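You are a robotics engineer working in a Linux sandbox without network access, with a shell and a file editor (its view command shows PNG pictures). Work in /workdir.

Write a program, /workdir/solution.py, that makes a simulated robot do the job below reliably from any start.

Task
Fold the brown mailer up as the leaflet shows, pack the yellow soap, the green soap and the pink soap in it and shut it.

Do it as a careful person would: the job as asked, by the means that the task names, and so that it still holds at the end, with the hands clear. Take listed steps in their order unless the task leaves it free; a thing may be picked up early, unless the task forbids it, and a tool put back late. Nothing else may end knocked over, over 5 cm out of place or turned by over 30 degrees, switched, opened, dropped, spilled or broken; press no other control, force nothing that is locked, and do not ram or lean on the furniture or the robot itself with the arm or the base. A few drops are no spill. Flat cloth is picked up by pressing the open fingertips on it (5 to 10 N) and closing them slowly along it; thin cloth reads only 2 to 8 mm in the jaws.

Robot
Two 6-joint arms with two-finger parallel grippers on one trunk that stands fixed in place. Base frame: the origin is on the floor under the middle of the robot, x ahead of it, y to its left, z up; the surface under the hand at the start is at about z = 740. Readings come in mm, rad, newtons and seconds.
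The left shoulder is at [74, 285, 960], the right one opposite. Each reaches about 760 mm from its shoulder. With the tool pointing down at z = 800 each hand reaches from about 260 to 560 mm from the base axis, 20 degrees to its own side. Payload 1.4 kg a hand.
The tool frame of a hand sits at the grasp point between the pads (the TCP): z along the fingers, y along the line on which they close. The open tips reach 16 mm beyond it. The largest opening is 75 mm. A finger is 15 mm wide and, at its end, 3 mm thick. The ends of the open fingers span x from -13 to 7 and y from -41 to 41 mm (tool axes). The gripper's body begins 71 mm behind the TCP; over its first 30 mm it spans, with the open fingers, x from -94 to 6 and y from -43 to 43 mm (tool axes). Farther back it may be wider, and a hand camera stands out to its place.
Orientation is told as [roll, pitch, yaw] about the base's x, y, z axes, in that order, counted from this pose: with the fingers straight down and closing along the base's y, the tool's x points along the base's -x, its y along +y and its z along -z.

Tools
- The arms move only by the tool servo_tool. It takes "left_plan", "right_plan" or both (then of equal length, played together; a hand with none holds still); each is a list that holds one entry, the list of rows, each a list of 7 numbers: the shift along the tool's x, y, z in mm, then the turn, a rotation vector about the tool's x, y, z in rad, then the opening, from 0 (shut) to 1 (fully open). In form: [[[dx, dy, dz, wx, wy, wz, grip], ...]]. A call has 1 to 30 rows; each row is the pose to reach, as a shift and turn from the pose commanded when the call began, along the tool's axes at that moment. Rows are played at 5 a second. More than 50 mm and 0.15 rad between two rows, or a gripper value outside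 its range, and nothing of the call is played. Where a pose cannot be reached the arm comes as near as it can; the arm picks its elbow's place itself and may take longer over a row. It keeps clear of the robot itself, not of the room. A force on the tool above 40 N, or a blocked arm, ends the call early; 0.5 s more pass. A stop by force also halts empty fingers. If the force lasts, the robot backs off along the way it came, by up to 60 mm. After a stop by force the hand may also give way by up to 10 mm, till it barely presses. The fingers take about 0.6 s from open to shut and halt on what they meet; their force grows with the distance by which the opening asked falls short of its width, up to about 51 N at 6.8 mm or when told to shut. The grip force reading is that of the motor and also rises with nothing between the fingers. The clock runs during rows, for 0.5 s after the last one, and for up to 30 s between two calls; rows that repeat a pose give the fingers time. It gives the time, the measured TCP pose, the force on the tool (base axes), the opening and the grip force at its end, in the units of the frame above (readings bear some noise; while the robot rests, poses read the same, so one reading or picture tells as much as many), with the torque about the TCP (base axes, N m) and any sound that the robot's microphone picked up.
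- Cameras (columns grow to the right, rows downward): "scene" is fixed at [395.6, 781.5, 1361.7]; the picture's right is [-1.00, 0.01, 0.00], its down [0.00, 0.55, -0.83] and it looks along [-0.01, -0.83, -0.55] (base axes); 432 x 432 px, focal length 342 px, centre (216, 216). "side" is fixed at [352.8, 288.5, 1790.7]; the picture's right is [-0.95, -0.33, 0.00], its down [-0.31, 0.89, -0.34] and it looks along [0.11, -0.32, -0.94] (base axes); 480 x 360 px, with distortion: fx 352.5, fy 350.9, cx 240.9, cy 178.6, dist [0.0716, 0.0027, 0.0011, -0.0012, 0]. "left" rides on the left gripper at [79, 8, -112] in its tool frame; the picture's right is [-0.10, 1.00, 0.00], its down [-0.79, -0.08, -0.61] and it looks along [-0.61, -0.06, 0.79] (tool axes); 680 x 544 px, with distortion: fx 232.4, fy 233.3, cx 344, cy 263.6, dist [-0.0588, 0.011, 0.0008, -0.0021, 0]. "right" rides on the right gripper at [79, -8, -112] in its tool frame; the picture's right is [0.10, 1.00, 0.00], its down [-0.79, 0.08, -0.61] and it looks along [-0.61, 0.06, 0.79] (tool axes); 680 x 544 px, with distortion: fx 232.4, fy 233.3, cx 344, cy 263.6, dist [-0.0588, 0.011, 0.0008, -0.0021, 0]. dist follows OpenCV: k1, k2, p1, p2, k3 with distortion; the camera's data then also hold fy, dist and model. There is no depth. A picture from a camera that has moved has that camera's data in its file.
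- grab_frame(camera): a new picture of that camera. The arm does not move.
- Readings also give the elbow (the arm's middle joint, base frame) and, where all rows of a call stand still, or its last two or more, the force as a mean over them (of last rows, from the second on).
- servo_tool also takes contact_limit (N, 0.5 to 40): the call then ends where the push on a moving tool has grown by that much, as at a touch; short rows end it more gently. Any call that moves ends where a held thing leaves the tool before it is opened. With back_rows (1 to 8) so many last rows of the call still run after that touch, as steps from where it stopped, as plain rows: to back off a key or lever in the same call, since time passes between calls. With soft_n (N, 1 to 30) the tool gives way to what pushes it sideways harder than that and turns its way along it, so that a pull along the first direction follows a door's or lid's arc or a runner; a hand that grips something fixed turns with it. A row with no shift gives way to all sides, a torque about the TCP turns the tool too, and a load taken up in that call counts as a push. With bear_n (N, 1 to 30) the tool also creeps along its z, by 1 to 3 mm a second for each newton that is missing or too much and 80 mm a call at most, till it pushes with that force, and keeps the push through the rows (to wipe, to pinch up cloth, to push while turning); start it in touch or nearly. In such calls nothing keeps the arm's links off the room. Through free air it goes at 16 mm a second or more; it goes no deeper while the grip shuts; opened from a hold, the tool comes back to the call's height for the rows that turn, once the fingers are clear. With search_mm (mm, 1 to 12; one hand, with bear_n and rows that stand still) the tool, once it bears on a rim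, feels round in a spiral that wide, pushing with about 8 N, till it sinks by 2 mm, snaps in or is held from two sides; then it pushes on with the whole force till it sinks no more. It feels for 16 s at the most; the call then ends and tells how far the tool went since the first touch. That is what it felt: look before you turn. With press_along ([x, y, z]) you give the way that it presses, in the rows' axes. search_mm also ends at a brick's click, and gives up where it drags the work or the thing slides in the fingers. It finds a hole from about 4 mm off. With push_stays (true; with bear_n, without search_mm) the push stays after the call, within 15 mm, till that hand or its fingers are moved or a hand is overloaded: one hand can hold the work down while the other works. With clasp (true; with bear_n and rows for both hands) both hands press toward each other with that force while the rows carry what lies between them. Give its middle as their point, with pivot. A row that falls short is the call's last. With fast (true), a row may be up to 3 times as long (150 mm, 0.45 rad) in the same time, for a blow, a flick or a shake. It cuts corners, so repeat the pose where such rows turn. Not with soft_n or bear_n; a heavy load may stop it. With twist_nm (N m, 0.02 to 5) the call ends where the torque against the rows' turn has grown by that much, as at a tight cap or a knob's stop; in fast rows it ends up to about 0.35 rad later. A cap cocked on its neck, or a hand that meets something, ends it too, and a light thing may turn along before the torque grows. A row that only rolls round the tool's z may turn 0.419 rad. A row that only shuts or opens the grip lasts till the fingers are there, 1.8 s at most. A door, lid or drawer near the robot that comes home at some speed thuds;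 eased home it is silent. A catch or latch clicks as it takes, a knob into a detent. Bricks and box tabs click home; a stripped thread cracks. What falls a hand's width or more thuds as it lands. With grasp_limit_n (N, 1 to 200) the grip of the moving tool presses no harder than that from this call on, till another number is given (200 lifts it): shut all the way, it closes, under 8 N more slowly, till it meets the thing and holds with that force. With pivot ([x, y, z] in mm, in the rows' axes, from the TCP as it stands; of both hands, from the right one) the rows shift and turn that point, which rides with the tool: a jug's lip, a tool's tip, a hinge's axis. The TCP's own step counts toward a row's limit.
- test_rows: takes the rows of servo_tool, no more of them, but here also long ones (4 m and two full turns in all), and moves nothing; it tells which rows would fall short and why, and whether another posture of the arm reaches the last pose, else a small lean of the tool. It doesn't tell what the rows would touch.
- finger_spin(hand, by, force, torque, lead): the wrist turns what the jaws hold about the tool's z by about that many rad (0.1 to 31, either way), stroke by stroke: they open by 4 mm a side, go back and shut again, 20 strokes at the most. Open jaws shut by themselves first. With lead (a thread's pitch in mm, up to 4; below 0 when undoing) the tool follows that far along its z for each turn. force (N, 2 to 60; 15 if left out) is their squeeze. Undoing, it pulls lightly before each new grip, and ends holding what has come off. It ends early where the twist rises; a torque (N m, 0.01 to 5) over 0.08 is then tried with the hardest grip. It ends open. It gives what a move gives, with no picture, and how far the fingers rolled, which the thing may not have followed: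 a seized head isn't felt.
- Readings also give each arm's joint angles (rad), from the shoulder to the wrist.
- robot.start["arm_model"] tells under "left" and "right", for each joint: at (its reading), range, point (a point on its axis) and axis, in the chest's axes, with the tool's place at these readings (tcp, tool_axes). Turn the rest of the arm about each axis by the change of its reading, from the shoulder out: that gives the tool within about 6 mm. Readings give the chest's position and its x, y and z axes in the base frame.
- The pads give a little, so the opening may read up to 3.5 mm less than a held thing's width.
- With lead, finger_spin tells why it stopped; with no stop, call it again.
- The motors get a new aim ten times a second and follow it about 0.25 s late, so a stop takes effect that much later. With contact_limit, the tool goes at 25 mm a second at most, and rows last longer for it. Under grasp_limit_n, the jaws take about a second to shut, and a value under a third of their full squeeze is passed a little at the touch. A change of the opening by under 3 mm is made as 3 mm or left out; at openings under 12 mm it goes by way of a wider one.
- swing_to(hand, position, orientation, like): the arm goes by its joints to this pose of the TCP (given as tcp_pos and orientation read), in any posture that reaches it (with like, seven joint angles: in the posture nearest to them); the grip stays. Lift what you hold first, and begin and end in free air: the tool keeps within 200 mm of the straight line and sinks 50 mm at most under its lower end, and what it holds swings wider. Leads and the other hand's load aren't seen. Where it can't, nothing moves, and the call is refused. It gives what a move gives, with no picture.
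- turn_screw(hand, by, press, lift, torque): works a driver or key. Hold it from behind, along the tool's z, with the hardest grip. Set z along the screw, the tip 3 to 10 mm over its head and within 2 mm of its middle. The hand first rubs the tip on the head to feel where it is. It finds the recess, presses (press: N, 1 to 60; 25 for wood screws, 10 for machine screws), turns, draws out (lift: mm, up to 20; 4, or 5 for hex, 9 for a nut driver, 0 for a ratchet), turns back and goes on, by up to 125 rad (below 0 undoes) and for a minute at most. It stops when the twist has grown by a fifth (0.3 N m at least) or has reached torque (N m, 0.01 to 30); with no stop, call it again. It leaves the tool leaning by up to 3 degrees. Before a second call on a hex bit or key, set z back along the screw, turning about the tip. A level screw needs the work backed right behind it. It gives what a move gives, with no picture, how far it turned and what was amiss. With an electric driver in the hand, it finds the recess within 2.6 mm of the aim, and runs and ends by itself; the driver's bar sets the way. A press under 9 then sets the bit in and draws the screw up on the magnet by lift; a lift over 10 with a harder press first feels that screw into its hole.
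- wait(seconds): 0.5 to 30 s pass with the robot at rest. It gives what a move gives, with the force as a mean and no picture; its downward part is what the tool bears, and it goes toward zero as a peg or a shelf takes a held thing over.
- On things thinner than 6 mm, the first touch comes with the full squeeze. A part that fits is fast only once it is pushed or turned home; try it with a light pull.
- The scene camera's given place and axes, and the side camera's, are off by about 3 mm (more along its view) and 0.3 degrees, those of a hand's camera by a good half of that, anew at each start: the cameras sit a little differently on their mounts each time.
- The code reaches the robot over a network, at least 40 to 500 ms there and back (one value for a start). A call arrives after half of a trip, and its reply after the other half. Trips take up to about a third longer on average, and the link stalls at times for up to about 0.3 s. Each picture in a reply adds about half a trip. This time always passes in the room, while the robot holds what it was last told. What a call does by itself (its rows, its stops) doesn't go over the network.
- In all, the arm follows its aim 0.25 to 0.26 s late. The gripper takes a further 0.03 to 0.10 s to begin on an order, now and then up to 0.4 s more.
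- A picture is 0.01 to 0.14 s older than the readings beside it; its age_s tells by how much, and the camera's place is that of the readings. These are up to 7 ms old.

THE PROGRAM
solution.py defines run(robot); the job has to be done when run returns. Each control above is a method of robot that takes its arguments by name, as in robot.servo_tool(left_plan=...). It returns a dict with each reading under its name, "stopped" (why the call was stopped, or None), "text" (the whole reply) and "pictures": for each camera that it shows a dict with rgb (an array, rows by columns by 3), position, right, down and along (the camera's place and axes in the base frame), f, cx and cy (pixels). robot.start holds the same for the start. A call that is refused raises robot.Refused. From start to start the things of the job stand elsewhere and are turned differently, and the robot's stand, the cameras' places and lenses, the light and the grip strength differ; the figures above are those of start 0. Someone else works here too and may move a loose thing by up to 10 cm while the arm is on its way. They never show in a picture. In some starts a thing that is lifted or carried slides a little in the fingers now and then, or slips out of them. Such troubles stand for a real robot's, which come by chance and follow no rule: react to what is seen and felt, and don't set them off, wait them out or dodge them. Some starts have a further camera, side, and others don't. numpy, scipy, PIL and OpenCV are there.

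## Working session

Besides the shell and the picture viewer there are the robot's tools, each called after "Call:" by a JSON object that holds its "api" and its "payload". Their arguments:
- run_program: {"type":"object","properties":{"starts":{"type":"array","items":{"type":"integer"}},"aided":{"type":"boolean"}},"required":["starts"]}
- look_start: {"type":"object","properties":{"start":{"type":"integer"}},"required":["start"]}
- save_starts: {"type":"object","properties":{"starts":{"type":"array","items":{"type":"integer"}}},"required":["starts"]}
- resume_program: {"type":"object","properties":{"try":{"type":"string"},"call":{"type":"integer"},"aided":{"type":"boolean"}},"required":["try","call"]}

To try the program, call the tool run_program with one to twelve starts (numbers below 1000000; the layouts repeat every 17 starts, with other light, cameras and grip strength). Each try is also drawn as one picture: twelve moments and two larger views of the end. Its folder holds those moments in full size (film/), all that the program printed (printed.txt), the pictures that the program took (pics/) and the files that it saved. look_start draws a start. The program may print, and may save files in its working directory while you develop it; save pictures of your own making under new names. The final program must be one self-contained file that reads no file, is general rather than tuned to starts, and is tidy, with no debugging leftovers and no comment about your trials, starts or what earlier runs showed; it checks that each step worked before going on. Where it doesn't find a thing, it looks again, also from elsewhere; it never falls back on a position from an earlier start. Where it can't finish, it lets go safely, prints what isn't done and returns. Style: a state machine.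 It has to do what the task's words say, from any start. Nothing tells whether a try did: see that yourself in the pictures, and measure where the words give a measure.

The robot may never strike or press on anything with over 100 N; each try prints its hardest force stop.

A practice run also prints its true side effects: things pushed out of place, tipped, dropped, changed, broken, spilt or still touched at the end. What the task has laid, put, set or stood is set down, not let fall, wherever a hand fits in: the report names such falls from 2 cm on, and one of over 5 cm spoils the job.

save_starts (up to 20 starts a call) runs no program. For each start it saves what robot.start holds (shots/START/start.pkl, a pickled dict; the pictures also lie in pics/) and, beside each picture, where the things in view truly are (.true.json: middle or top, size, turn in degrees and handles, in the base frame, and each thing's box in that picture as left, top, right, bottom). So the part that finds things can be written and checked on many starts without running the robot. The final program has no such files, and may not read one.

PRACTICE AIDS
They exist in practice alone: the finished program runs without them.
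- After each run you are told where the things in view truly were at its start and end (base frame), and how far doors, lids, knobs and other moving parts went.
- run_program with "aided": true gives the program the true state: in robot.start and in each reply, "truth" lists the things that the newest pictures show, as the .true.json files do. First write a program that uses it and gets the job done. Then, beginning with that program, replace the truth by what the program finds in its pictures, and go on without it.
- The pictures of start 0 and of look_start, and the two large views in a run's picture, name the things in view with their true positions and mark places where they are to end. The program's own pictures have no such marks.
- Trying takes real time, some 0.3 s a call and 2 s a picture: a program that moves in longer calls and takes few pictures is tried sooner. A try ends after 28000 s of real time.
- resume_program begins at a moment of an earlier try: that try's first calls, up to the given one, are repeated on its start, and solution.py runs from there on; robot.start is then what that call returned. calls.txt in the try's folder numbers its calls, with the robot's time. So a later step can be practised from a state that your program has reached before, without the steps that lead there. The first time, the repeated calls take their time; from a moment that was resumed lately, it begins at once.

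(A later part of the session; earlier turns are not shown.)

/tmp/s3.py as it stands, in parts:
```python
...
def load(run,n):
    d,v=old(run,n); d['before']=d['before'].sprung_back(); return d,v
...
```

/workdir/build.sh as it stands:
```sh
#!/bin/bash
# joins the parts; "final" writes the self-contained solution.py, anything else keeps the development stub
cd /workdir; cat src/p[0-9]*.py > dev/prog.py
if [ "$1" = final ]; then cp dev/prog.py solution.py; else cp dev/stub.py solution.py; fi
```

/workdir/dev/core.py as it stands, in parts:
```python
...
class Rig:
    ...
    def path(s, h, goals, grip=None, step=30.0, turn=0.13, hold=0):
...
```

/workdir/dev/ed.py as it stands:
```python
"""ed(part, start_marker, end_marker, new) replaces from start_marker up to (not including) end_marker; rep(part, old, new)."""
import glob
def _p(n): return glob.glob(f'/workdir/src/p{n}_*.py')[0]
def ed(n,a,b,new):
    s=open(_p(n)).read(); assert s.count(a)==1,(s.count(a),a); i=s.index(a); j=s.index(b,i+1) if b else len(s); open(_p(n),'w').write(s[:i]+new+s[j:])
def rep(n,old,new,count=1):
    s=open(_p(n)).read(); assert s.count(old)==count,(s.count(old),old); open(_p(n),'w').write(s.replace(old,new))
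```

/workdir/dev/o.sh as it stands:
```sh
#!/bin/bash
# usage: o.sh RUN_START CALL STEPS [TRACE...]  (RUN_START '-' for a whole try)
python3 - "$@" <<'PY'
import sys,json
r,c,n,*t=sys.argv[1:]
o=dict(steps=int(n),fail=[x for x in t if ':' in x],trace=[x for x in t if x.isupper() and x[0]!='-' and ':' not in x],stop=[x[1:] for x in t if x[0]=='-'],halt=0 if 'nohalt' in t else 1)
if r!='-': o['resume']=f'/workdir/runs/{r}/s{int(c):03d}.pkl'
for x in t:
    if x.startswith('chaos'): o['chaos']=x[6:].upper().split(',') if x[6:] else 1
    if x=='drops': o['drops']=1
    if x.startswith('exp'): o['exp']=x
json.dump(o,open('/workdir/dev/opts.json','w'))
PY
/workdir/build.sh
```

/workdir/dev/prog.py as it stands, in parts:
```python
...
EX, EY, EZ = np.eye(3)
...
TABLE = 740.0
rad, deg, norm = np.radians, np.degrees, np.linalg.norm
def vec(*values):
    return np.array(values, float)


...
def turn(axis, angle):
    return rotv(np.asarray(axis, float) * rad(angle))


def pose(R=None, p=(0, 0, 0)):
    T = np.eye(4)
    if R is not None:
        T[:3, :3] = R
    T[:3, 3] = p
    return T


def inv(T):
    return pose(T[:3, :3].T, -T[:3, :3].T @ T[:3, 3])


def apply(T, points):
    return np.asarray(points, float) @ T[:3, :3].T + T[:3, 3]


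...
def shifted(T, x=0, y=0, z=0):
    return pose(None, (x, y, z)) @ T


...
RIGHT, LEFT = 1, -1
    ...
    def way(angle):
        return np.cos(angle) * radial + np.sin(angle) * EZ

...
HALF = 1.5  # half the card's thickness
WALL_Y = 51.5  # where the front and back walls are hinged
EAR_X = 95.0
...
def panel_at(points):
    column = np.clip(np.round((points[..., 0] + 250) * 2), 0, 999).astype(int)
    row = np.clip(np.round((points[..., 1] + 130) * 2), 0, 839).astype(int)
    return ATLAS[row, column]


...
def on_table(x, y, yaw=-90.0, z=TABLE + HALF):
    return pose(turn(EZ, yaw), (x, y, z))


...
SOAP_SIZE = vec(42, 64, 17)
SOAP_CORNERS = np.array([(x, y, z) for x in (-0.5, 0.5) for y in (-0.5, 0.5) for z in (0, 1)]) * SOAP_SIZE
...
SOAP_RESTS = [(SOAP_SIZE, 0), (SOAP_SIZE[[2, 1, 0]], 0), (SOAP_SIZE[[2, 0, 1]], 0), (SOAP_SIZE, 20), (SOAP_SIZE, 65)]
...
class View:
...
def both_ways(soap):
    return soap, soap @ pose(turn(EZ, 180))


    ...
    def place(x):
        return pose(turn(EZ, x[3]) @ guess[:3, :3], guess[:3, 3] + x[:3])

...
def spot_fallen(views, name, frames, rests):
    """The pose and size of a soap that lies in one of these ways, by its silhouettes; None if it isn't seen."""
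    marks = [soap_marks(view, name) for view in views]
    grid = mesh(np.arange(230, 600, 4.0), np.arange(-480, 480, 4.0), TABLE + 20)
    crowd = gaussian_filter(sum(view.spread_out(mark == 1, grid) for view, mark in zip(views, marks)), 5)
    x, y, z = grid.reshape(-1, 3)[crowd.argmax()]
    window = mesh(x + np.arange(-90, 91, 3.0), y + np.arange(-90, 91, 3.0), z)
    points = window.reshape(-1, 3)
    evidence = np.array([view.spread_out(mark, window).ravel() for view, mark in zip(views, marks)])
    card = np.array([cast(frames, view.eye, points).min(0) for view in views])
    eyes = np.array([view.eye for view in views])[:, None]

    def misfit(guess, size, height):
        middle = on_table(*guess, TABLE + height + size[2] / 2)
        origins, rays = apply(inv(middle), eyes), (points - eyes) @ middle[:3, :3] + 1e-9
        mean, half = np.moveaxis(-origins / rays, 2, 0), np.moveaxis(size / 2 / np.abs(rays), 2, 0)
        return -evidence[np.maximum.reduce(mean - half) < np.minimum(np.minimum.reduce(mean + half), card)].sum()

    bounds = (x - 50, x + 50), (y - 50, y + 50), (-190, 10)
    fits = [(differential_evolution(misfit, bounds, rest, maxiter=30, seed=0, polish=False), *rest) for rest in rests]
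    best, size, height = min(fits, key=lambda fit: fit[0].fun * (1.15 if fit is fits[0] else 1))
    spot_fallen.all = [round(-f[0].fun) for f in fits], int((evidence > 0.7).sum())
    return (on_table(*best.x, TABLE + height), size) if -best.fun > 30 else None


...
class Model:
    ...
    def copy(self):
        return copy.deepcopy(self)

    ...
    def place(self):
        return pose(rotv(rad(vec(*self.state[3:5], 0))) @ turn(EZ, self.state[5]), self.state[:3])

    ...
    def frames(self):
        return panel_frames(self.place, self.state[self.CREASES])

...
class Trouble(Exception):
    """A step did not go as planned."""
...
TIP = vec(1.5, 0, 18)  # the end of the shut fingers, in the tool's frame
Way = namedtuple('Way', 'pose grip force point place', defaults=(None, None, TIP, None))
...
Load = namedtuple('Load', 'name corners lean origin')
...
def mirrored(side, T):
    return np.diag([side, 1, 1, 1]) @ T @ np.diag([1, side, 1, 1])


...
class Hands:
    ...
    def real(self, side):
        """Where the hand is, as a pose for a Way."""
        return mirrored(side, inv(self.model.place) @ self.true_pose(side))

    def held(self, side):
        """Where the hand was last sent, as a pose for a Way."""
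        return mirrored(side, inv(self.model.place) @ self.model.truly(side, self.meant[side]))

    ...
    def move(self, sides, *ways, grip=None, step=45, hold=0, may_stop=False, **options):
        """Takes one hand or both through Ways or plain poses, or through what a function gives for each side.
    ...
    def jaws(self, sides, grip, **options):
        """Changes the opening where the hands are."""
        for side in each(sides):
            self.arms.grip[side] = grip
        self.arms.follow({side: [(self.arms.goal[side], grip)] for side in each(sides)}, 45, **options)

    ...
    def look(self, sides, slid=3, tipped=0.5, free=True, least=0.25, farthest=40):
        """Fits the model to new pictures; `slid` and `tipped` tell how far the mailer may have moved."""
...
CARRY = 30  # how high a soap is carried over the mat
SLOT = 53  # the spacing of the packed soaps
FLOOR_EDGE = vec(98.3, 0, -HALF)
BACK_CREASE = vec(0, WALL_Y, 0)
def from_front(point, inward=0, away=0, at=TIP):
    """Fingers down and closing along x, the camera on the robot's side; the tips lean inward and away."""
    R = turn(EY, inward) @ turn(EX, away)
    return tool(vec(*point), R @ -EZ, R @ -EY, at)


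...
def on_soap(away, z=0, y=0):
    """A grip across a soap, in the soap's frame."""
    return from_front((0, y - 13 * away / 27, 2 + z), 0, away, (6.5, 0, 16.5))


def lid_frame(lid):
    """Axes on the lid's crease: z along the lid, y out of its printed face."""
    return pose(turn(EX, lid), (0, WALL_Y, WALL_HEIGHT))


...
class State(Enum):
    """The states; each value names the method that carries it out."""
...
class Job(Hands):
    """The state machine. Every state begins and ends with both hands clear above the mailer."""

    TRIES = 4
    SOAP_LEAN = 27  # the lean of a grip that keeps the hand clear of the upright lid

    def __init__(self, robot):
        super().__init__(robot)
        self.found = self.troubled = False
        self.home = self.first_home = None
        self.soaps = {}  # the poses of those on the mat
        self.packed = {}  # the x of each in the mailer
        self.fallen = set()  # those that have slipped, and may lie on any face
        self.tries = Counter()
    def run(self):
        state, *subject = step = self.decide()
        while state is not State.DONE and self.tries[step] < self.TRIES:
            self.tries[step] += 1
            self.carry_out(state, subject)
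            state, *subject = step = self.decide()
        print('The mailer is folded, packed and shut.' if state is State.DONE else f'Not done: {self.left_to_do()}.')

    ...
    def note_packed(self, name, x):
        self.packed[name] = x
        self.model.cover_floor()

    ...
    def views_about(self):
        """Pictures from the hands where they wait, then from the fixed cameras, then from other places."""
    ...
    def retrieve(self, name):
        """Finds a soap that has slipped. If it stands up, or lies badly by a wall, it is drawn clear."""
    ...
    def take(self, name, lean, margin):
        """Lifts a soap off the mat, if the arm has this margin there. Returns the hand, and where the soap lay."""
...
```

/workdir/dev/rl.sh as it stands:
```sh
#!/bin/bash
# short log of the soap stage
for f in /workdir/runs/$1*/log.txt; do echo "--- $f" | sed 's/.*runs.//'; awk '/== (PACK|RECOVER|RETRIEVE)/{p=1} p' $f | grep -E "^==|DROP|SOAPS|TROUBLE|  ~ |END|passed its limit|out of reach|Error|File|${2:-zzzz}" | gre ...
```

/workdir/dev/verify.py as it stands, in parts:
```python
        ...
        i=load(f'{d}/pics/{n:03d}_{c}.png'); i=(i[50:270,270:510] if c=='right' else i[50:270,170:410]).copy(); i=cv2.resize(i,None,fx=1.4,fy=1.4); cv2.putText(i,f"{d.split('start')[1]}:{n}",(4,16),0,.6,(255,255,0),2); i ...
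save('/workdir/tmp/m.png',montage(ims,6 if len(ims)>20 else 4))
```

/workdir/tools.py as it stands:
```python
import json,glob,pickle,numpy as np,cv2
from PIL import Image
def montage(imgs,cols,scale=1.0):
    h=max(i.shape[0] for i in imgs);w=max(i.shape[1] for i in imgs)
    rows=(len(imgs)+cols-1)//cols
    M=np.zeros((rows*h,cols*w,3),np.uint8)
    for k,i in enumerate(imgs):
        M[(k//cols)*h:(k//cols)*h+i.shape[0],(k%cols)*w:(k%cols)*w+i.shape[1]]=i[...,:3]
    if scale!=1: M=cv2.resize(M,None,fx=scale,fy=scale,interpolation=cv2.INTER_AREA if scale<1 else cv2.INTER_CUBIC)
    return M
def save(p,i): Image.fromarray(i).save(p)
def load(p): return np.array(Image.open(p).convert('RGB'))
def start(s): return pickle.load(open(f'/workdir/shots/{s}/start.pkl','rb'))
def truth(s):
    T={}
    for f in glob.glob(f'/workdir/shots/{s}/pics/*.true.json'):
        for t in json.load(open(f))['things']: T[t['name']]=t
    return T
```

```bash
cd /workdir && ls runs | tail -5 && head -c 300 solution.py && cat dev/opts.json && echo && diff <(cat src/p[0-9]*.py) dev/prog.py && echo prog-in-sync && sed -n '/def retrieve/,/def holds_soap/p;/    def pack/,/# ---- the lid/p' src/p6_job.py
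```

```text
125_start1058
126_start1057
127_start1058
128_start1056
129_start1053
import sys; sys.path.insert(0,'/workdir/dev')
import harness
def run(robot): harness.run(robot)
{"steps": 4, "fail": [], "trace": ["RETRIEVE"], "stop": ["CREASE_WINGS"], "halt": 0}
prog-in-sync
    def retrieve(self, name):
        """Finds a soap that has slipped. If it stands up, or lies badly by a wall, it is drawn clear."""
        sightings = (spot_fallen(views, name, self.model.frames, SOAP_RESTS) for views in self.views_about())
        soap, size = next(filter(None, sightings), (None, None))
        if soap is None:
            raise Trouble(f'the {name} soap is not seen')
        local = inv(self.model.place) @ soap
        (x, y, z), across = local[:3, 3], local[:3, 0]
        inside = abs(x) < EAR_X and abs(y) < WALL_Y and z < 40
        if size[2] > SOAP_SIZE[2]:
            pull = across * np.sign(across @ (x, y, 0)) * (-45 if inside else 70)
        elif inside:
            pull = vec(SLOT * np.clip(round(x / SLOT), -1, 1) - x, 4 - y, 0)
        else:
            pull = (np.copysign(215, x) - x) * EX * (abs(x) < 175)
        if norm(pull) > 11:
            self.rake(vec(x, y, z + size[2]), pull)
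        elif inside:
            self.note_packed(name, x)
        else:
            self.soaps[name] = soap

    def rake(self, top, pull):
        """Draws a soap along under the shut fingertips, which land on its `top`. One that stands tips over."""
        side = RIGHT if top[0] > 0 else LEFT

        def finger(point, force=0):
            x, y, z = point * (side, 1, 1)
            return Way(from_front((x, y, z), np.interp(x, (60, 110), (0, 10)), 33), force=-force * EZ)

        top = vec(top[0], np.clip(top[1], -10, top[1] + 16 if top[1] < -10 else None), top[2])
        self.move(side, finger(vec(top[0], top[1] - 20, 115)), grip=0)
        self.look(side)
        self.move(side, finger(top + 15 * EZ), step=20, contact_limit=12)
        self.move(side, finger(top), finger(top, 4), step=6, hold=1)
        self.move(side, finger(top + pull, 4), step=8, hold=1)
        self.move(side, finger(top + pull + 10 * EZ), finger(top + pull + (0, -20, 100)))

    def take(self, name, lean, margin):
        """Lifts a soap off the mat, if the arm has this margin there. Returns the hand, and where the soap lay."""
        soap = self.soaps[name]
        side = self.hand_for(soap)
        for z, y in ((120, 15), (45, 0), (45, 0), (45, 0)):
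            self.move(side, Way(on_soap(lean, z, y), place=soap), grip=WIDEST)
            aim, soap = soap, self.see_soap(side, name, soap)
            if self.hand_for(soap) != side or self.ease_at(soap, lean) < margin:
                raise Trouble(f'the {name} soap lies elsewhere now')
            if z < 100 and apart(aim, soap)[0] < 12:
                break
        self.move(side, Way(on_soap(lean), place=soap), step=15, contact_limit=15, may_stop=True)
        seen = self.see_soap(side, name, soap)
        if norm((seen - soap)[:2, 3]) > 12 or apart(seen, soap)[1] > 15:
            raise Trouble(f'the {name} soap has moved')
        self.move(side, self.held(side), grip=0, hold=2, grasp_limit_n=10)
        del self.soaps[name]
        if not self.holds_soap(side):
            raise Trouble(f'the {name} soap is not in the fingers')
        del self.tries[State.RETRIEVE, name]
        self.load[side] = Load(name, apply(inv(on_soap(lean)), SOAP_CORNERS * 1.15), lean, soap)
        clear = shifted(soap, x=max(0, 370 - soap[0, 3]))  # nearer the trunk the camera has no room to turn
        self.move(side, *(Way(on_soap(lean, CARRY), place=place) for place in (soap, clear)), step=25)
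        return side, soap

    def see_soap(self, side, name, near):
        """A soap's pose from a hand's camera: of its two like ones, that which is turned about as `near` is."""
        self.arms.wait(0.5)
        self.arms.settle(side)
        self.meant[side] = self.arms.goal[side]
        del self.soaps[name]
        view = self.snap(side)
        if name in self.fallen:
            flat = spot_fallen([view], name, self.model.frames, SOAP_RESTS[:1])
            seen = flat and fit_soap(view, flat[0])
        else:
            seen = find_soaps(view, [name], 0.6).get(name)
        if seen is None or apart(seen, near)[0] > 140:
            raise Trouble(f'the {name} soap is not where it was')
        self.soaps[name] = seen
        return min(both_ways(seen), key=lambda soap: apart(soap, near)[1])

    def holds_soap(self, side):
    def pack(self, name):
        """Sets a soap down in the third of the mailer that is most free."""
        side, start = self.take(name, self.SOAP_LEAN, 10)
        slot = max((1, 0, -1), key=lambda slot: min([45, *(abs(SLOT * slot * side - x) for x in self.packed.values())]))
        lean = -10 * slot

        def above(z, y=0):
            grip = pose(turn(EY, lean)) @ on_soap(self.SOAP_LEAN)
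            return shifted(grip, SLOT * slot, 4 + y, HALF + 0.35 * abs(lean) + z)

        aside = max(0, 160 - SLOT * slot)
        self.move(side, shifted(above(CARRY, -25), x=aside + 30), shifted(above(85, -25), x=aside),
                  above(85, -20), above(74, -6), step=30)
        self.look(side)
        self.move(side, above(30), above(-3), step=15, contact_limit=8, may_stop=True)
        if not self.holds_soap(side) or apply(self.real(side), TIP)[2] > 32:
            raise Trouble(f'the {name} soap did not go in')
        self.load.clear()
        self.jaws(side, 50)
        self.note_packed(name, SLOT * slot * side)
        self.move(side, above(30), above(70, -8), above(110, -25))

    # ---- the lid
```

```bash
cd /workdir && cat > /tmp/e3.py <<'E'
import sys; sys.path.insert(0,'/workdir/dev')
from ed import *
s=open('/workdir/src/p6_job.py').read()
def swap(s,a,b,new):
    i=s.index(a); j=s.index(b,i); return s[:i]+new+s[j:]
s=swap(s,'    def retrieve(self','    def take(self','''    def retrieve(self, name):
        """Finds a soap that has slipped. One that stands up, or lies too near a wall to be gripped, is drawn clear."""
        sightings = (spot_fallen(views, name, self.model.frames, SOAP_RESTS) for views in self.views_about())
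        soap, size = next(filter(None, sightings), (None, None))
        if soap is None:
            raise Trouble(f'the {name} soap is not seen')
        across, _, _, (x, y, z) = (inv(self.model.place) @ soap)[:3].T
        inside, last = abs(x) < EAR_X and abs(y) < WALL_Y and z < 40, self.tries[State.RETRIEVE, name] == self.TRIES
        z = max(z, HALF) if inside else z
        if size[2] > SOAP_SIZE[2]:
            pull = across * np.sign(across @ (x, y, 0)) * (-45 if inside else 70)
        elif inside:
            pull = vec(np.copysign(min(abs(x), 31 + 0.7 * z), x) - x, 4 - y, 0)
        else:
            pull = (np.copysign(215, x) - x) * EX * (abs(x) < 175)
        if inside and last:
            self.note_packed(name, x)
        if norm(pull) > (16 if last else 8):
            self.rake(vec(x, y, z + size[2]), pull)
        elif inside:
            self.reseat(name, x, z)
        else:
            self.soaps[name] = soap

    def rake(self, top, pull):
        """Draws a soap along under the shut fingertips, which land on its `top`. One that stands tips over."""
        def finger(point, force=0):
            x, y, z = point * (side, 1, 1)
            return Way(from_front((x, y, z), np.interp(x, (60, 110), (0, 10)), 33), force=-force * EZ)

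        side = RIGHT if top[0] > 0 else LEFT
        top = top + np.clip(-10 - top[1], 0, 16) * EY  # the fingers lean over the front wall
        self.move(side, finger(vec(top[0], top[1] - 20, 115)), grip=0)
        self.look(side)
        self.move(side, finger(top + 15 * EZ), step=20, contact_limit=12)
        self.move(side, finger(top), finger(top, 4), step=6, hold=1)
        self.move(side, finger(top + pull, 4), step=8, hold=1)
        self.move(side, finger(top + pull + 10 * EZ), finger(top + pull + (0, -20, 100)))

    def reseat(self, name, x, z):
        """Takes up a soap that has fallen into the mailer, where it lies at about x and z, and sets it in a slot."""
        side = RIGHT if x > 0 else LEFT
        self.move(side, over_slot(abs(x) / SLOT, 110, -25), over_slot(abs(x) / SLOT, 74, -6), grip=55)
        found = spot_fallen(self.look(side), name, self.model.frames, [(SOAP_SIZE, z + HALF)])
        if found is None:
            raise Trouble(f'the {name} soap is not where it was')
        soap = max(both_ways(found[0]), key=lambda way: way[0, 1])
        across, _, _, middle = mirrored(side, inv(self.model.place) @ soap)[:3].T
        R = turn(EZ, np.clip(deg(np.arcsin(across[1])), -18, 18)) @ turn(EY, -middle[0] / 10)
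        grip = pose(R, middle + EZ) @ on_soap(SOAP_LEAN)
        self.move(side, shifted(grip, z=28), grip, step=10, contact_limit=10, may_stop=True)
        self.grasp(side, name, SOAP_LEAN, soap)
        slot = self.free_slot(side, name)
        self.move(side, shifted(grip, z=30 - z), over_slot(slot, 30), step=15)
        self.set_in(side, name, slot)

''')
s=swap(s,'''        self.move(side, self.held(side), grip=0, hold=2, grasp_limit_n=10)
        del self.soaps''','        clear = shifted(soap','''        del self.soaps[name]
        self.grasp(side, name, lean, soap)
        del self.tries[State.RETRIEVE, name]
''')
s=s.replace('''    def holds_soap(self, side):''','''    def grasp(self, side, name, lean, soap):
        self.move(side, self.held(side), grip=0, hold=2, grasp_limit_n=10)
        if not self.holds_soap(side):
            raise Trouble(f'the {name} soap is not in the fingers')
        self.load[side] = Load(name, apply(inv(on_soap(lean)), SOAP_CORNERS * 1.15), lean, soap)

    def holds_soap(self, side):''')
s=swap(s,'    def pack(self','    # ---- the lid','''    def free_slot(self, side, name):
        """The third of the mailer that is most free for a soap: 1 on this hand's side, 0 or -1."""
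        others = [side * x for other, x in self.packed.items() if other != name]
        return max((1, 0, -1), key=lambda slot: min([45, *(abs(SLOT * slot - x) for x in others)]))

    def pack(self, name):
        """Carries a soap low over the mat, then over a side wall, and sets it in."""
        side, _ = self.take(name, SOAP_LEAN, 10)
        slot = self.free_slot(side, name)
        aside = max(0, 160 - SLOT * slot)
        self.move(side, shifted(over_slot(slot, CARRY, -25), x=aside + 30), shifted(over_slot(slot, 85, -25), x=aside),
                  over_slot(slot, 85, -20), over_slot(slot, 74, -6), step=30)
        self.look(side)
        self.set_in(side, name, slot)

    def set_in(self, side, name, slot):
        self.move(side, over_slot(slot, 30), over_slot(slot, -3), step=15, contact_limit=8, may_stop=True)
        if not self.holds_soap(side) or apply(self.real(side), TIP)[2] > 32:
            raise Trouble(f'the {name} soap did not go in')
        self.load.clear()
        self.jaws(side, 50)
        self.note_packed(name, SLOT * slot * side)
        self.move(side, over_slot(slot, 30), over_slot(slot, 70, -8), over_slot(slot, 110, -25))

''')
s=s.replace('''    SOAP_LEAN = 27  # the lean of a grip that keeps the hand clear of the upright lid
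''','').replace('self.SOAP_LEAN','SOAP_LEAN')
open('/workdir/src/p6_job.py','w').write(s)
rep(5,'''FLOOR_EDGE =''','''SOAP_LEAN = 27  # the lean of a grip that keeps the hand clear of the upright lid
FLOOR_EDGE =''')
rep(5,'''def lid_frame(lid):''','''def over_slot(slot, z, y=0):
    """The grip of packing, `z` above the mailer's floor. In an outer slot it leans away from the side wall."""
    return shifted(pose(turn(EY, -10 * slot)) @ on_soap(SOAP_LEAN), SLOT * slot, 4 + y, HALF + 3.5 * abs(slot) + z)


def lid_frame(lid):''')
E
python3 /tmp/e3.py; dev/o.sh - 0 3 nohalt RETRIEVE -CREASE_WINGS; grep -n "self.grasp(side, name, SOAP_LEAN" dev/prog.py
```

```text
1943:        self.grasp(side, name, SOAP_LEAN, soap)
```

Call:
{"api": "resume_program", "payload": {"try": "125_start1056", "call": 288, "aided": true}}

```text
start 1056: the program ran to its end; ended at 550 s after 67 calls; force stops 0; side effects: none; picture: runs/130_start1056/film.png
truly, at the start (base frame, mm): brown mailer middle [351.0, 33.0, 741.0], turned -31.0 degrees; yellow soap middle [360.0, 331.0, 748.0], turned -57.0 degrees; brown mailer inside top [353.0, 37.0, 743.0], turned -31.0 degrees; green soap middle [288.0, -320.0, 748.0], turned -102.0 degrees; pink soap middle [408.0, -302.0, 748.0], turned -82.0 degrees; brown mailer right front ear middle [411.0, -97.0, 741.0], turned to -0.0 degrees (shut 90.0, open 0.0); brown mailer left outer wall middle [240.0, 100.0, 741.0], turned to -0.0 degrees (shut 90.0, open 0.0); brown mailer left wall top middle [210.0, 117.0, 741.0], turned to -0.0 degrees (shut 90.0, open 0.0); brown mailer left front ear middle [209.0, 23.0, 741.0], turned to -0.0 degrees (shut 90.0, open 0.0); brown mailer front wall middle [309.0, -38.0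, 741.0], turned to 0.0 degrees (shut 90.0, open 0.0); brown mailer left back ear middle [292.0, 163.0, 741.0], turned to 0.0 degrees (shut 90.0, open 0.0); brown mailer left inner wall middle [180.0, 135.0, 741.0], turned to -0.0 degrees (shut 90.0, open 0.0); brown mailer back wall middle [394.0, 105.0, 741.0], turned to -0.0 degrees (shut 90.0, open 0.0); brown mailer right outer wall middle [463.0, -33.0, 741.0], turned to -0.0 degrees (shut 90.0, open 0.0); brown mailer right wall top middle [493.0, -51.0, 741.0], turned to -0.0 degrees (shut 90.0, open 0.0); brown mailer right inner wall middle [522.0, -68.0, 741.0], turned to -0.0 degrees (shut 90.0, open 0.0)
truly, at the end (base frame, mm): brown mailer middle [394.0, 9.0, 741.0], turned -93.0 degrees; yellow soap middle [407.0, -20.0, 751.0], turned 83.0 degrees; brown mailer inside top [398.0, 9.0, 743.0], turned -93.0 degrees; green soap middle [340.0, -389.0, 748.0], turned -90.0 degrees; pink soap middle [408.0, -302.0, 748.0], turned -82.0 degrees; brown mailer right lid wing middle [442.0, -104.0, 854.0], turned to -1.4 degrees (shut 90.0, open 0.0); brown mailer left lid wing middle [453.0, 116.0, 854.0], turned to 0.0 degrees (shut 90.0, open 0.0); brown mailer right wall top middle [389.0, -86.0, 805.0], turned to 79.8 degrees (shut 90.0, open 0.0); brown mailer left wall top middle [399.0, 104.0, 805.0], turned to 81.0 degrees (shut 90.0, open 0.0); brown mailer right outer wall middle [388.0, -89.0, 773.0], turned to 89.6 degrees (shut 90.0, open 0.0); brown mailer right inner wall middle [389.0, -82.0, 775.0], turned to 99.5 degrees (shut 90.0, open 0.0); brown mailer left outer wall middle [399.0, 107.0, 773.0], turned to 89.6 degrees (shut 90.0, open 0.0); brown mailer left inner wall middle [398.0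, 100.0, 775.0], turned to 98.3 degrees (shut 90.0, open 0.0); brown mailer left back ear middle [428.0, 103.0, 772.0], turned to 89.5 degrees (shut 90.0, open 0.0); brown mailer tuck flap middle [450.0, 6.0, 932.0], turned to -0.0 degrees (shut 90.0, open 0.0); brown mailer lid middle [447.0, 6.0, 854.0], turned to -1.5 degrees (shut 90.0, open 0.0)
truly, parts that move: brown mailer right front ear turns from 90 (shut) to 0 (open) degrees: -0 at the start, -0 to -0 on the way, -0 at the end; brown mailer left outer wall turns from 90 (shut) to 0 (open) degrees: -0 at the start, -0 to 89.6 on the way, 89.6 at the end; brown mailer left wall top turns from 90 (shut) to 0 (open) degrees: -0 at the start, -0 to 81 on the way, 81 at the end; brown mailer left front ear turns from 90 (shut) to 0 (open) degrees: -0 at the start, -0 to 89.5 on the way, 89.5 at the end; brown mailer front wall turns from 90 (shut) to 0 (open) degrees: 0 at the start, 0 to 89.4 on the way, 89.4 at the end; brown mailer left back ear turns from 90 (shut) to 0 (open) degrees: 0 at the start, 0 to 89.5 on the way, 89.5 at the end; brown mailer left inner wall turns from 90 (shut) to 0 (open) degrees: -0 at the start, -0 to 98.3 on the way, 98.3 at the end; brown mailer back wall turns from 90 (shut) to 0 (open) degrees: -0 at the start, -0 to 89.7 on the way, 89.5 at the end
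```

```bash
cd /workdir && dev/rl.sh '130' ' L(19[0-9][0-9]|20[0-9][0-9])|resumed'
```

```text
130_start1056/log.txt
== RETRIEVE ['yellow'] call 298
 SOAPS {} y[-63 -17 25] yaw81 tilt106 g[403 -29 6] yaw-90 tilt0 p[312 34 6] yaw-82 tilt0
 ~ y n2 [-68 -11 27] h17 true[-63 -17 25] ([88, 160, 145, 194, 50], 246)
 L1924 v2 L[ 67 -34 112] F[ 2 -3 0] w0 box(393,9,-93) back=90
 L1926 v4 L[ 70 -11 51] F[-1 0 2] w0 box(393,9,-93)
 L1927 v5 L[69 -1 43] F[ 1 -3 19] w0 box(393,9,-93) feL=90
 L1928 v6 L[51 13 43] F[ 5 -5 15] w0 box(393,9,-93)
 L1929 v7 L[ 41 -10 138] F[ 0 0 -2] w0 box(393,9,-93)
== RETRIEVE ['yellow'] call 317
 SOAPS {} y[-40 8 23] yaw-159 tilt90 g[403 -29 6] yaw-90 tilt0 p[312 34 6] yaw-82 tilt0
 ~ y n2 [-45 8 20] h42 true[-40 8 23] ([244, 407, 249, 376, 150], 438)
 L1924 v11 L[ 41 -17 114] F[ 1 -2 0] w0 box(393,9,-93)
 L1926 v13 L[48 7 58] F[ 2 -4 1] w0 box(393,9,-93)
 L1927 v14 L[47 7 45] F[ 0 -1 10] w0 box(393,9,-93)
 L1928 v15 L[ 3 9 46] F[ 4 -3 5] w0 box(393,9,-93)
 L1929 v16 L[ -5 -10 145] F[ 1 1 -2] w0 box(393,9,-93)
== RETRIEVE ['yellow'] call 336
 SOAPS {} y[ 1 13 23] yaw177 tilt90 g[402 -30 6] yaw-90 tilt0 p[311 33 6] yaw-82 tilt0
 ~ y n2 [-2 13 20] h42 true[ 1 13 23] ([251, 469, 263, 422, 227], 482)
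 L1924 v20 L[ 0 -15 113] F[ 3 -2 0] w0 box(393,9,-93)
 L1926 v22 L[ 2 12 58] F[ 2 -3 2] w0 box(393,9,-93)
 L1927 v23 L[ 3 11 44] F[ 3 -5 10] w0 box(393,9,-93)
 L1928 v24 L[-41 9 41] F[ 3 -2 1] w0 box(393,9,-93)
 L1929 v25 L[-47 -3 144] F[ 1 1 -2] w0 box(394,9,-93)
== RETRIEVE ['yellow'] call 355
 SOAPS {} y[29 15 10] yaw83 tilt180 g[401 -30 6] yaw-90 tilt0 p[311 33 6] yaw-82 tilt0
```

```bash
cd /workdir && python3 - <<'E'
import sys; sys.path.insert(0,'/workdir')
from tools import *
ims=[]
for n in (4,5,6,13,14,15,23,24):
    i=load(f'/workdir/runs/130_start1056/v{n:03d}.jpg')[60:340,170:520].copy(); cv2.putText(i,str(n),(4,16),0,.6,(255,255,0),2); ims.append(i)
save('/workdir/tmp/m.png',montage(ims,4))
E
```

```text
(no output)
```

View /workdir/tmp/m.png

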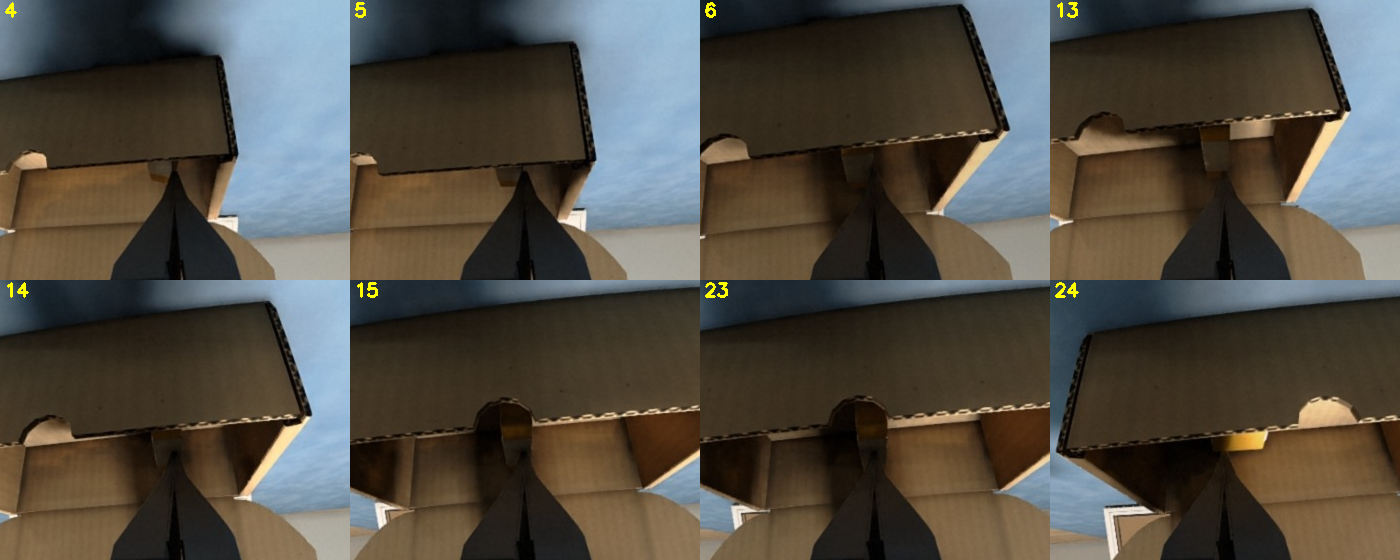

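```bash
cd /workdir && cat > /tmp/e4.py <<'E'
import sys; sys.path.insert(0,'/workdir/dev')
from ed import *
s=open('/workdir/src/p6_job.py').read()
def swap(s,a,b,new):
    i=s.index(a); j=s.index(b,i); return s[:i]+new+s[j:]
s=swap(s,'    def retrieve(self','    def rake(self','''    def retrieve(self, name):
        """Finds a soap that has slipped. One that stands up, or lies too near a wall to be gripped, is drawn clear."""
        sightings = (spot_fallen(views, name, self.model.frames, SOAP_RESTS) for views in self.views_about())
        soap, size = next(filter(None, sightings), (None, None))
        if soap is None:
            raise Trouble(f'the {name} soap is not seen')
        local = inv(self.model.place) @ soap
        across, (x, y, z), top = local[:3, 0], local[:3, 3], apply(local, size * EZ)
        inside = abs(x) < EAR_X and abs(y) < WALL_Y and z < 40
        if inside and self.tries[State.RETRIEVE, name] > self.TRIES + 1:  # whatever comes of this try, it stays
            self.note_packed(name, x)
        if size[2] > SOAP_SIZE[2]:
            onward = across * np.sign(across @ top) * (-1 if inside else 1)
            self.rake(top + 4 * onward, 40 * onward)
        elif inside:
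            pull = vec(np.copysign(min(abs(x), 31 + 0.7 * z), x) - x, 4 - y, 0)
            self.rake(top, pull) if norm(pull) > 9 else self.reseat(name, local)
        elif abs(x) < 175:
            self.rake(top, (np.copysign(215, x) - x) * EX)
        else:
            self.soaps[name] = soap

''')
s=swap(s,'    def reseat(self','    def take(self','''    def reseat(self, name, local):
        """Takes up a soap that has fallen into the mailer and has this pose there, and sets it down in a slot."""
        side = RIGHT if local[0, 3] > 0 else LEFT
        local = max(both_ways(local), key=lambda way: way[0, 0])
        across, _, _, (x, y, z) = mirrored(side, local)[:3].T
        R = turn(EZ, np.clip(deg(np.arcsin(across[1])), -18, 18)) @ turn(EY, -x / 10)
        grip, slot = pose(R, (x, y, z + 1)) @ on_soap(SOAP_LEAN), self.free_slot(side, name)
        self.move(side, over_slot(x / SLOT, 110, -25), over_slot(x / SLOT, 74, -6), grip=55)
        self.look(side)
        self.move(side, shifted(grip, z=28), grip, step=10, contact_limit=10, may_stop=True)
        self.grasp(side, name, SOAP_LEAN, self.model.place @ local)
        self.move(side, shifted(grip, z=32 - z), step=15)
        self.set_in(side, name, slot)

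''')
s=s.replace('''        while state is not State.DONE and self.tries[step] < self.TRIES:
''','''        while state is not State.DONE and self.tries[step] < self.TRIES * (2 if state is State.RETRIEVE else 1):
''')
s=s.replace('''            self.rake(top, pull) if norm(pull) > 9 else self.reseat(name, local)
''','''            if norm(pull) > 9:
                self.rake(top, pull)
            else:
                self.reseat(name, local)
''')
open('/workdir/src/p6_job.py','w').write(s)
rep(3,'''    def misfit(guess, size, height):
        middle = on_table(*guess, TABLE + height + size[2] / 2)
''','''    def place(guess, height):
        on_floor = panel_at(apply(inv(frames[0]), vec(*guess[:2], TABLE))) == 0
        return on_table(*guess, TABLE + max(height, 2 * HALF * on_floor))

    def misfit(guess, size, height):
        middle = shifted(place(guess, height), z=size[2] / 2)
''')
rep(3,'(on_table(*best.x, TABLE + height), size)','(place(best.x, height), size)')
E
python3 /tmp/e4.py; dev/o.sh - 0 6 nohalt RETRIEVE -CREASE_WINGS -MOVE_SOAP -PACK; grep -n "self.grasp(side, name, SOAP_LEAN" dev/prog.py; OMP_NUM_THREADS=1 python3 dev/x2.py 125 | cut -c1-130 | grep -v "true\[ *-\?[123][0-9][0-9]"
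```

```text
1946:        self.grasp(side, name, SOAP_LEAN, self.model.place @ local)
1053 v66 y true[-61. -15.  10.] yaw88 tilt180 -> [-62. -15.  10.] yaw-92 h17 ([338, 347, 282, 329, 186], 462) 11.4s
1053 v68 g true[ 84. -22.  74.] yaw-89 tilt7 -> [ 87. -22.  72.] yaw-90 h17 ([95, 97, 125, 96, 458], 343) 16.4s
1053 v70 p true[32. -7. 34.] yaw-100 tilt90 -> [41. -6. 34.] yaw-6 h64 ([254, 351, 475, 376, 346], 452) 10.4s
1054 v58 y true[-41. -15.  10.] yaw95 tilt180 -> [-44. -15.  10.] yaw-86 h17 ([447, 375, 234, 383, 108], 468) 11.8s
1054 v71 g true[54.  0. 10.] yaw-88 tilt0 -> [55.  2. 10.] yaw-87 h17 ([330, 250, 90, 248, 74], 239) 14.7s
1054 v76 p true[-50.   4.  27.] yaw-90 tilt0 -> [-51.   6.  27.] yaw-90 h17 ([291, 403, 270, 513, 206], 419) 12.9s
1056 v67 y true[-62. -17.  25.] yaw81 tilt106 -> [-67. -13.  27.] yaw-99 h17 ([110, 231, 149, 239, 33], 256) 12.0s
1058 v71 y true[-53.   1.  10.] yaw-87 tilt0 -> [-55.   6.  10.] yaw-86 h17 ([326, 262, 108, 267, 83], 230) 13.3s
```

Call:
{"api": "resume_program", "payload": {"try": "125_start1056", "call": 288, "aided": true}}

```text
start 1056: the program ran to its end; ended at 558 s after 72 calls; force stops 0; side effects: none; picture: runs/131_start1056/film.png
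truly, at the start (base frame, mm): brown mailer middle [351.0, 33.0, 741.0], turned -31.0 degrees; yellow soap middle [360.0, 331.0, 748.0], turned -57.0 degrees; brown mailer inside top [353.0, 37.0, 743.0], turned -31.0 degrees; green soap middle [288.0, -320.0, 748.0], turned -102.0 degrees; pink soap middle [408.0, -302.0, 748.0], turned -82.0 degrees; brown mailer right front ear middle [411.0, -97.0, 741.0], turned to -0.0 degrees (shut 90.0, open 0.0); brown mailer left outer wall middle [240.0, 100.0, 741.0], turned to -0.0 degrees (shut 90.0, open 0.0); brown mailer left wall top middle [210.0, 117.0, 741.0], turned to -0.0 degrees (shut 90.0, open 0.0); brown mailer left front ear middle [209.0, 23.0, 741.0], turned to -0.0 degrees (shut 90.0, open 0.0); brown mailer front wall middle [309.0, -38.0, 741.0], turned to 0.0 degrees (shut 90.0, open 0.0); brown mailer left back ear middle [292.0, 163.0, 741.0], turned to 0.0 degrees (shut 90.0, open 0.0); brown mailer left inner wall middle [180.0, 135.0, 741.0], turned to -0.0 degrees (shut 90.0, open 0.0); brown mailer back wall middle [394.0, 105.0, 741.0], turned to -0.0 degrees (shut 90.0, open 0.0); brown mailer right outer wall middle [463.0, -33.0, 741.0], turned to -0.0 degrees (shut 90.0, open 0.0); brown mailer right wall top middle [493.0, -51.0, 741.0], turned to -0.0 degrees (shut 90.0, open 0.0); brown mailer right inner wall middle [522.0, -68.0, 741.0], turned to -0.0 degrees (shut 90.0, open 0.0)
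truly, at the end (base frame, mm): brown mailer middle [399.0, 8.0, 741.0], turned -92.0 degrees; yellow soap middle [403.0, 61.0, 751.0], turned 86.0 degrees; brown mailer inside top [403.0, 8.0, 743.0], turned -92.0 degrees; green soap middle [340.0, -389.0, 748.0], turned -90.0 degrees; pink soap middle [408.0, -302.0, 748.0], turned -82.0 degrees; brown mailer right lid wing middle [448.0, -104.0, 854.0], turned to -1.4 degrees (shut 90.0, open 0.0); brown mailer left lid wing middle [457.0, 116.0, 854.0], turned to 0.0 degrees (shut 90.0, open 0.0); brown mailer right wall top middle [395.0, -87.0, 805.0], turned to 79.8 degrees (shut 90.0, open 0.0); brown mailer left wall top middle [403.0, 103.0, 805.0], turned to 81.0 degrees (shut 90.0, open 0.0); brown mailer right outer wall middle [395.0, -90.0, 773.0], turned to 89.6 degrees (shut 90.0, open 0.0); brown mailer right inner wall middle [395.0, -83.0, 775.0], turned to 99.5 degrees (shut 90.0, open 0.0); brown mailer left outer wall middle [403.0, 107.0, 773.0], turned to 89.6 degrees (shut 90.0, open 0.0); brown mailer left inner wall middle [402.0, 100.0, 775.0], turned to 98.3 degrees (shut 90.0, open 0.0); brown mailer tuck flap middle [454.0, 6.0, 932.0], turned to -0.0 degrees (shut 90.0, open 0.0); brown mailer lid middle [452.0, 6.0, 854.0], turned to -1.4 degrees (shut 90.0, open 0.0); brown mailer front wall middle [347.0, 10.0, 773.0], turned to 89.4 degrees (shut 90.0, open 0.0)
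truly, parts that move: brown mailer right front ear turns from 90 (shut) to 0 (open) degrees: -0 at the start, -0 to -0 on the way, -0 at the end; brown mailer left outer wall turns from 90 (shut) to 0 (open) degrees: -0 at the start, -0 to 89.6 on the way, 89.6 at the end; brown mailer left wall top turns from 90 (shut) to 0 (open) degrees: -0 at the start, -0 to 81 on the way, 81 at the end; brown mailer left front ear turns from 90 (shut) to 0 (open) degrees: -0 at the start, -0 to 89.5 on the way, 89.5 at the end; brown mailer front wall turns from 90 (shut) to 0 (open) degrees: 0 at the start, 0 to 89.4 on the way, 89.4 at the end; brown mailer left back ear turns from 90 (shut) to 0 (open) degrees: 0 at the start, 0 to 89.5 on the way, 89.5 at the end; brown mailer left inner wall turns from 90 (shut) to 0 (open) degrees: -0 at the start, -0 to 98.3 on the way, 98.3 at the end; brown mailer back wall turns from 90 (shut) to 0 (open) degrees: -0 at the start, -0 to 89.7 on the way, 89.7 at the end
```

```bash
cd /workdir && dev/rl.sh '131' ' L(19[3-9][0-9]|20[0-9][0-9])|resumed'
```

```text
131_start1056/log.txt
== RETRIEVE ['yellow'] call 298
 SOAPS {} y[-63 -17 25] yaw81 tilt106 g[403 -29 6] yaw-90 tilt0 p[312 34 6] yaw-82 tilt0
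 ~ y n2 [-68 -11 27] h17 true[-63 -17 25] ([106, 183, 147, 197, 46], 249)
 L1931 v4 L[ 71 -11 50] F[ 0 -2 2] w0 box(393,9,-93) feL=90
 L1932 v5 L[70 -3 43] F[ 2 -5 20] w0 box(393,9,-93)
 L1933 v6 L[50 14 43] F[ 4 -4 14] w0 box(393,9,-93)
 L1934 v7 L[ 45 -14 136] F[ 0 1 -2] w0 box(393,9,-93)
== RETRIEVE ['yellow'] call 317
 SOAPS {} y[-39 8 23] yaw-160 tilt90 g[402 -29 6] yaw-90 tilt0 p[312 34 6] yaw-82 tilt0
 ~ y n2 [-41 8 23] h42 true[-39 8 23] ([269, 445, 232, 373, 158], 444)
 L1931 v13 L[39 7 58] F[ 2 -3 0] w0 box(393,9,-93)
 L1932 v14 L[40 5 44] F[ 1 -3 10] w0 box(393,9,-93)
 L1933 v15 L[-2 -2 41] F[ 4 -3 1] w0 box(393,9,-93)
 L1934 v16 L[ -8 -14 145] F[ 0 -1 -2] w0 box(393,9,-93)
== RETRIEVE ['yellow'] call 336
 SOAPS {} y[-13 7 10] yaw82 tilt180 g[402 -29 5] yaw-90 tilt0 p[311 34 6] yaw-82 tilt0
 ~ y n2 [-15 7 10] h17 true[-13 7 10] ([589, 474, 272, 474, 212], 627)
 L1943 v20 L[ 11 -12 79] F[ 0 -1 2] w55 box(393,9,-93)
 L1945 v22 L[16 -2 6] F[ 0 -1 3] w55 box(394,9,-93) tilt2
 L1990 v23 L[15 -1 5] F[ 1 -1 1] w42 box(398,9,-93)
 L1947 v24 L[14 0 35] F[ 1 1 -3] w42 box(399,9,-92)
 L2044 v25 L[54 -6 8] F[ 1 -1 2] w42 box(399,9,-92)
 L2050 v26 L[ 48 -24 118] F[ 1 0 -1] w50 box(399,8,-92)
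== PACK ['green'] call 360
 SOAPS {'y': -53} y[-52 1 10] yaw86 tilt180 g[401 -40 5] yaw-90 tilt0 p[311 24 6] yaw-82 tilt0
```

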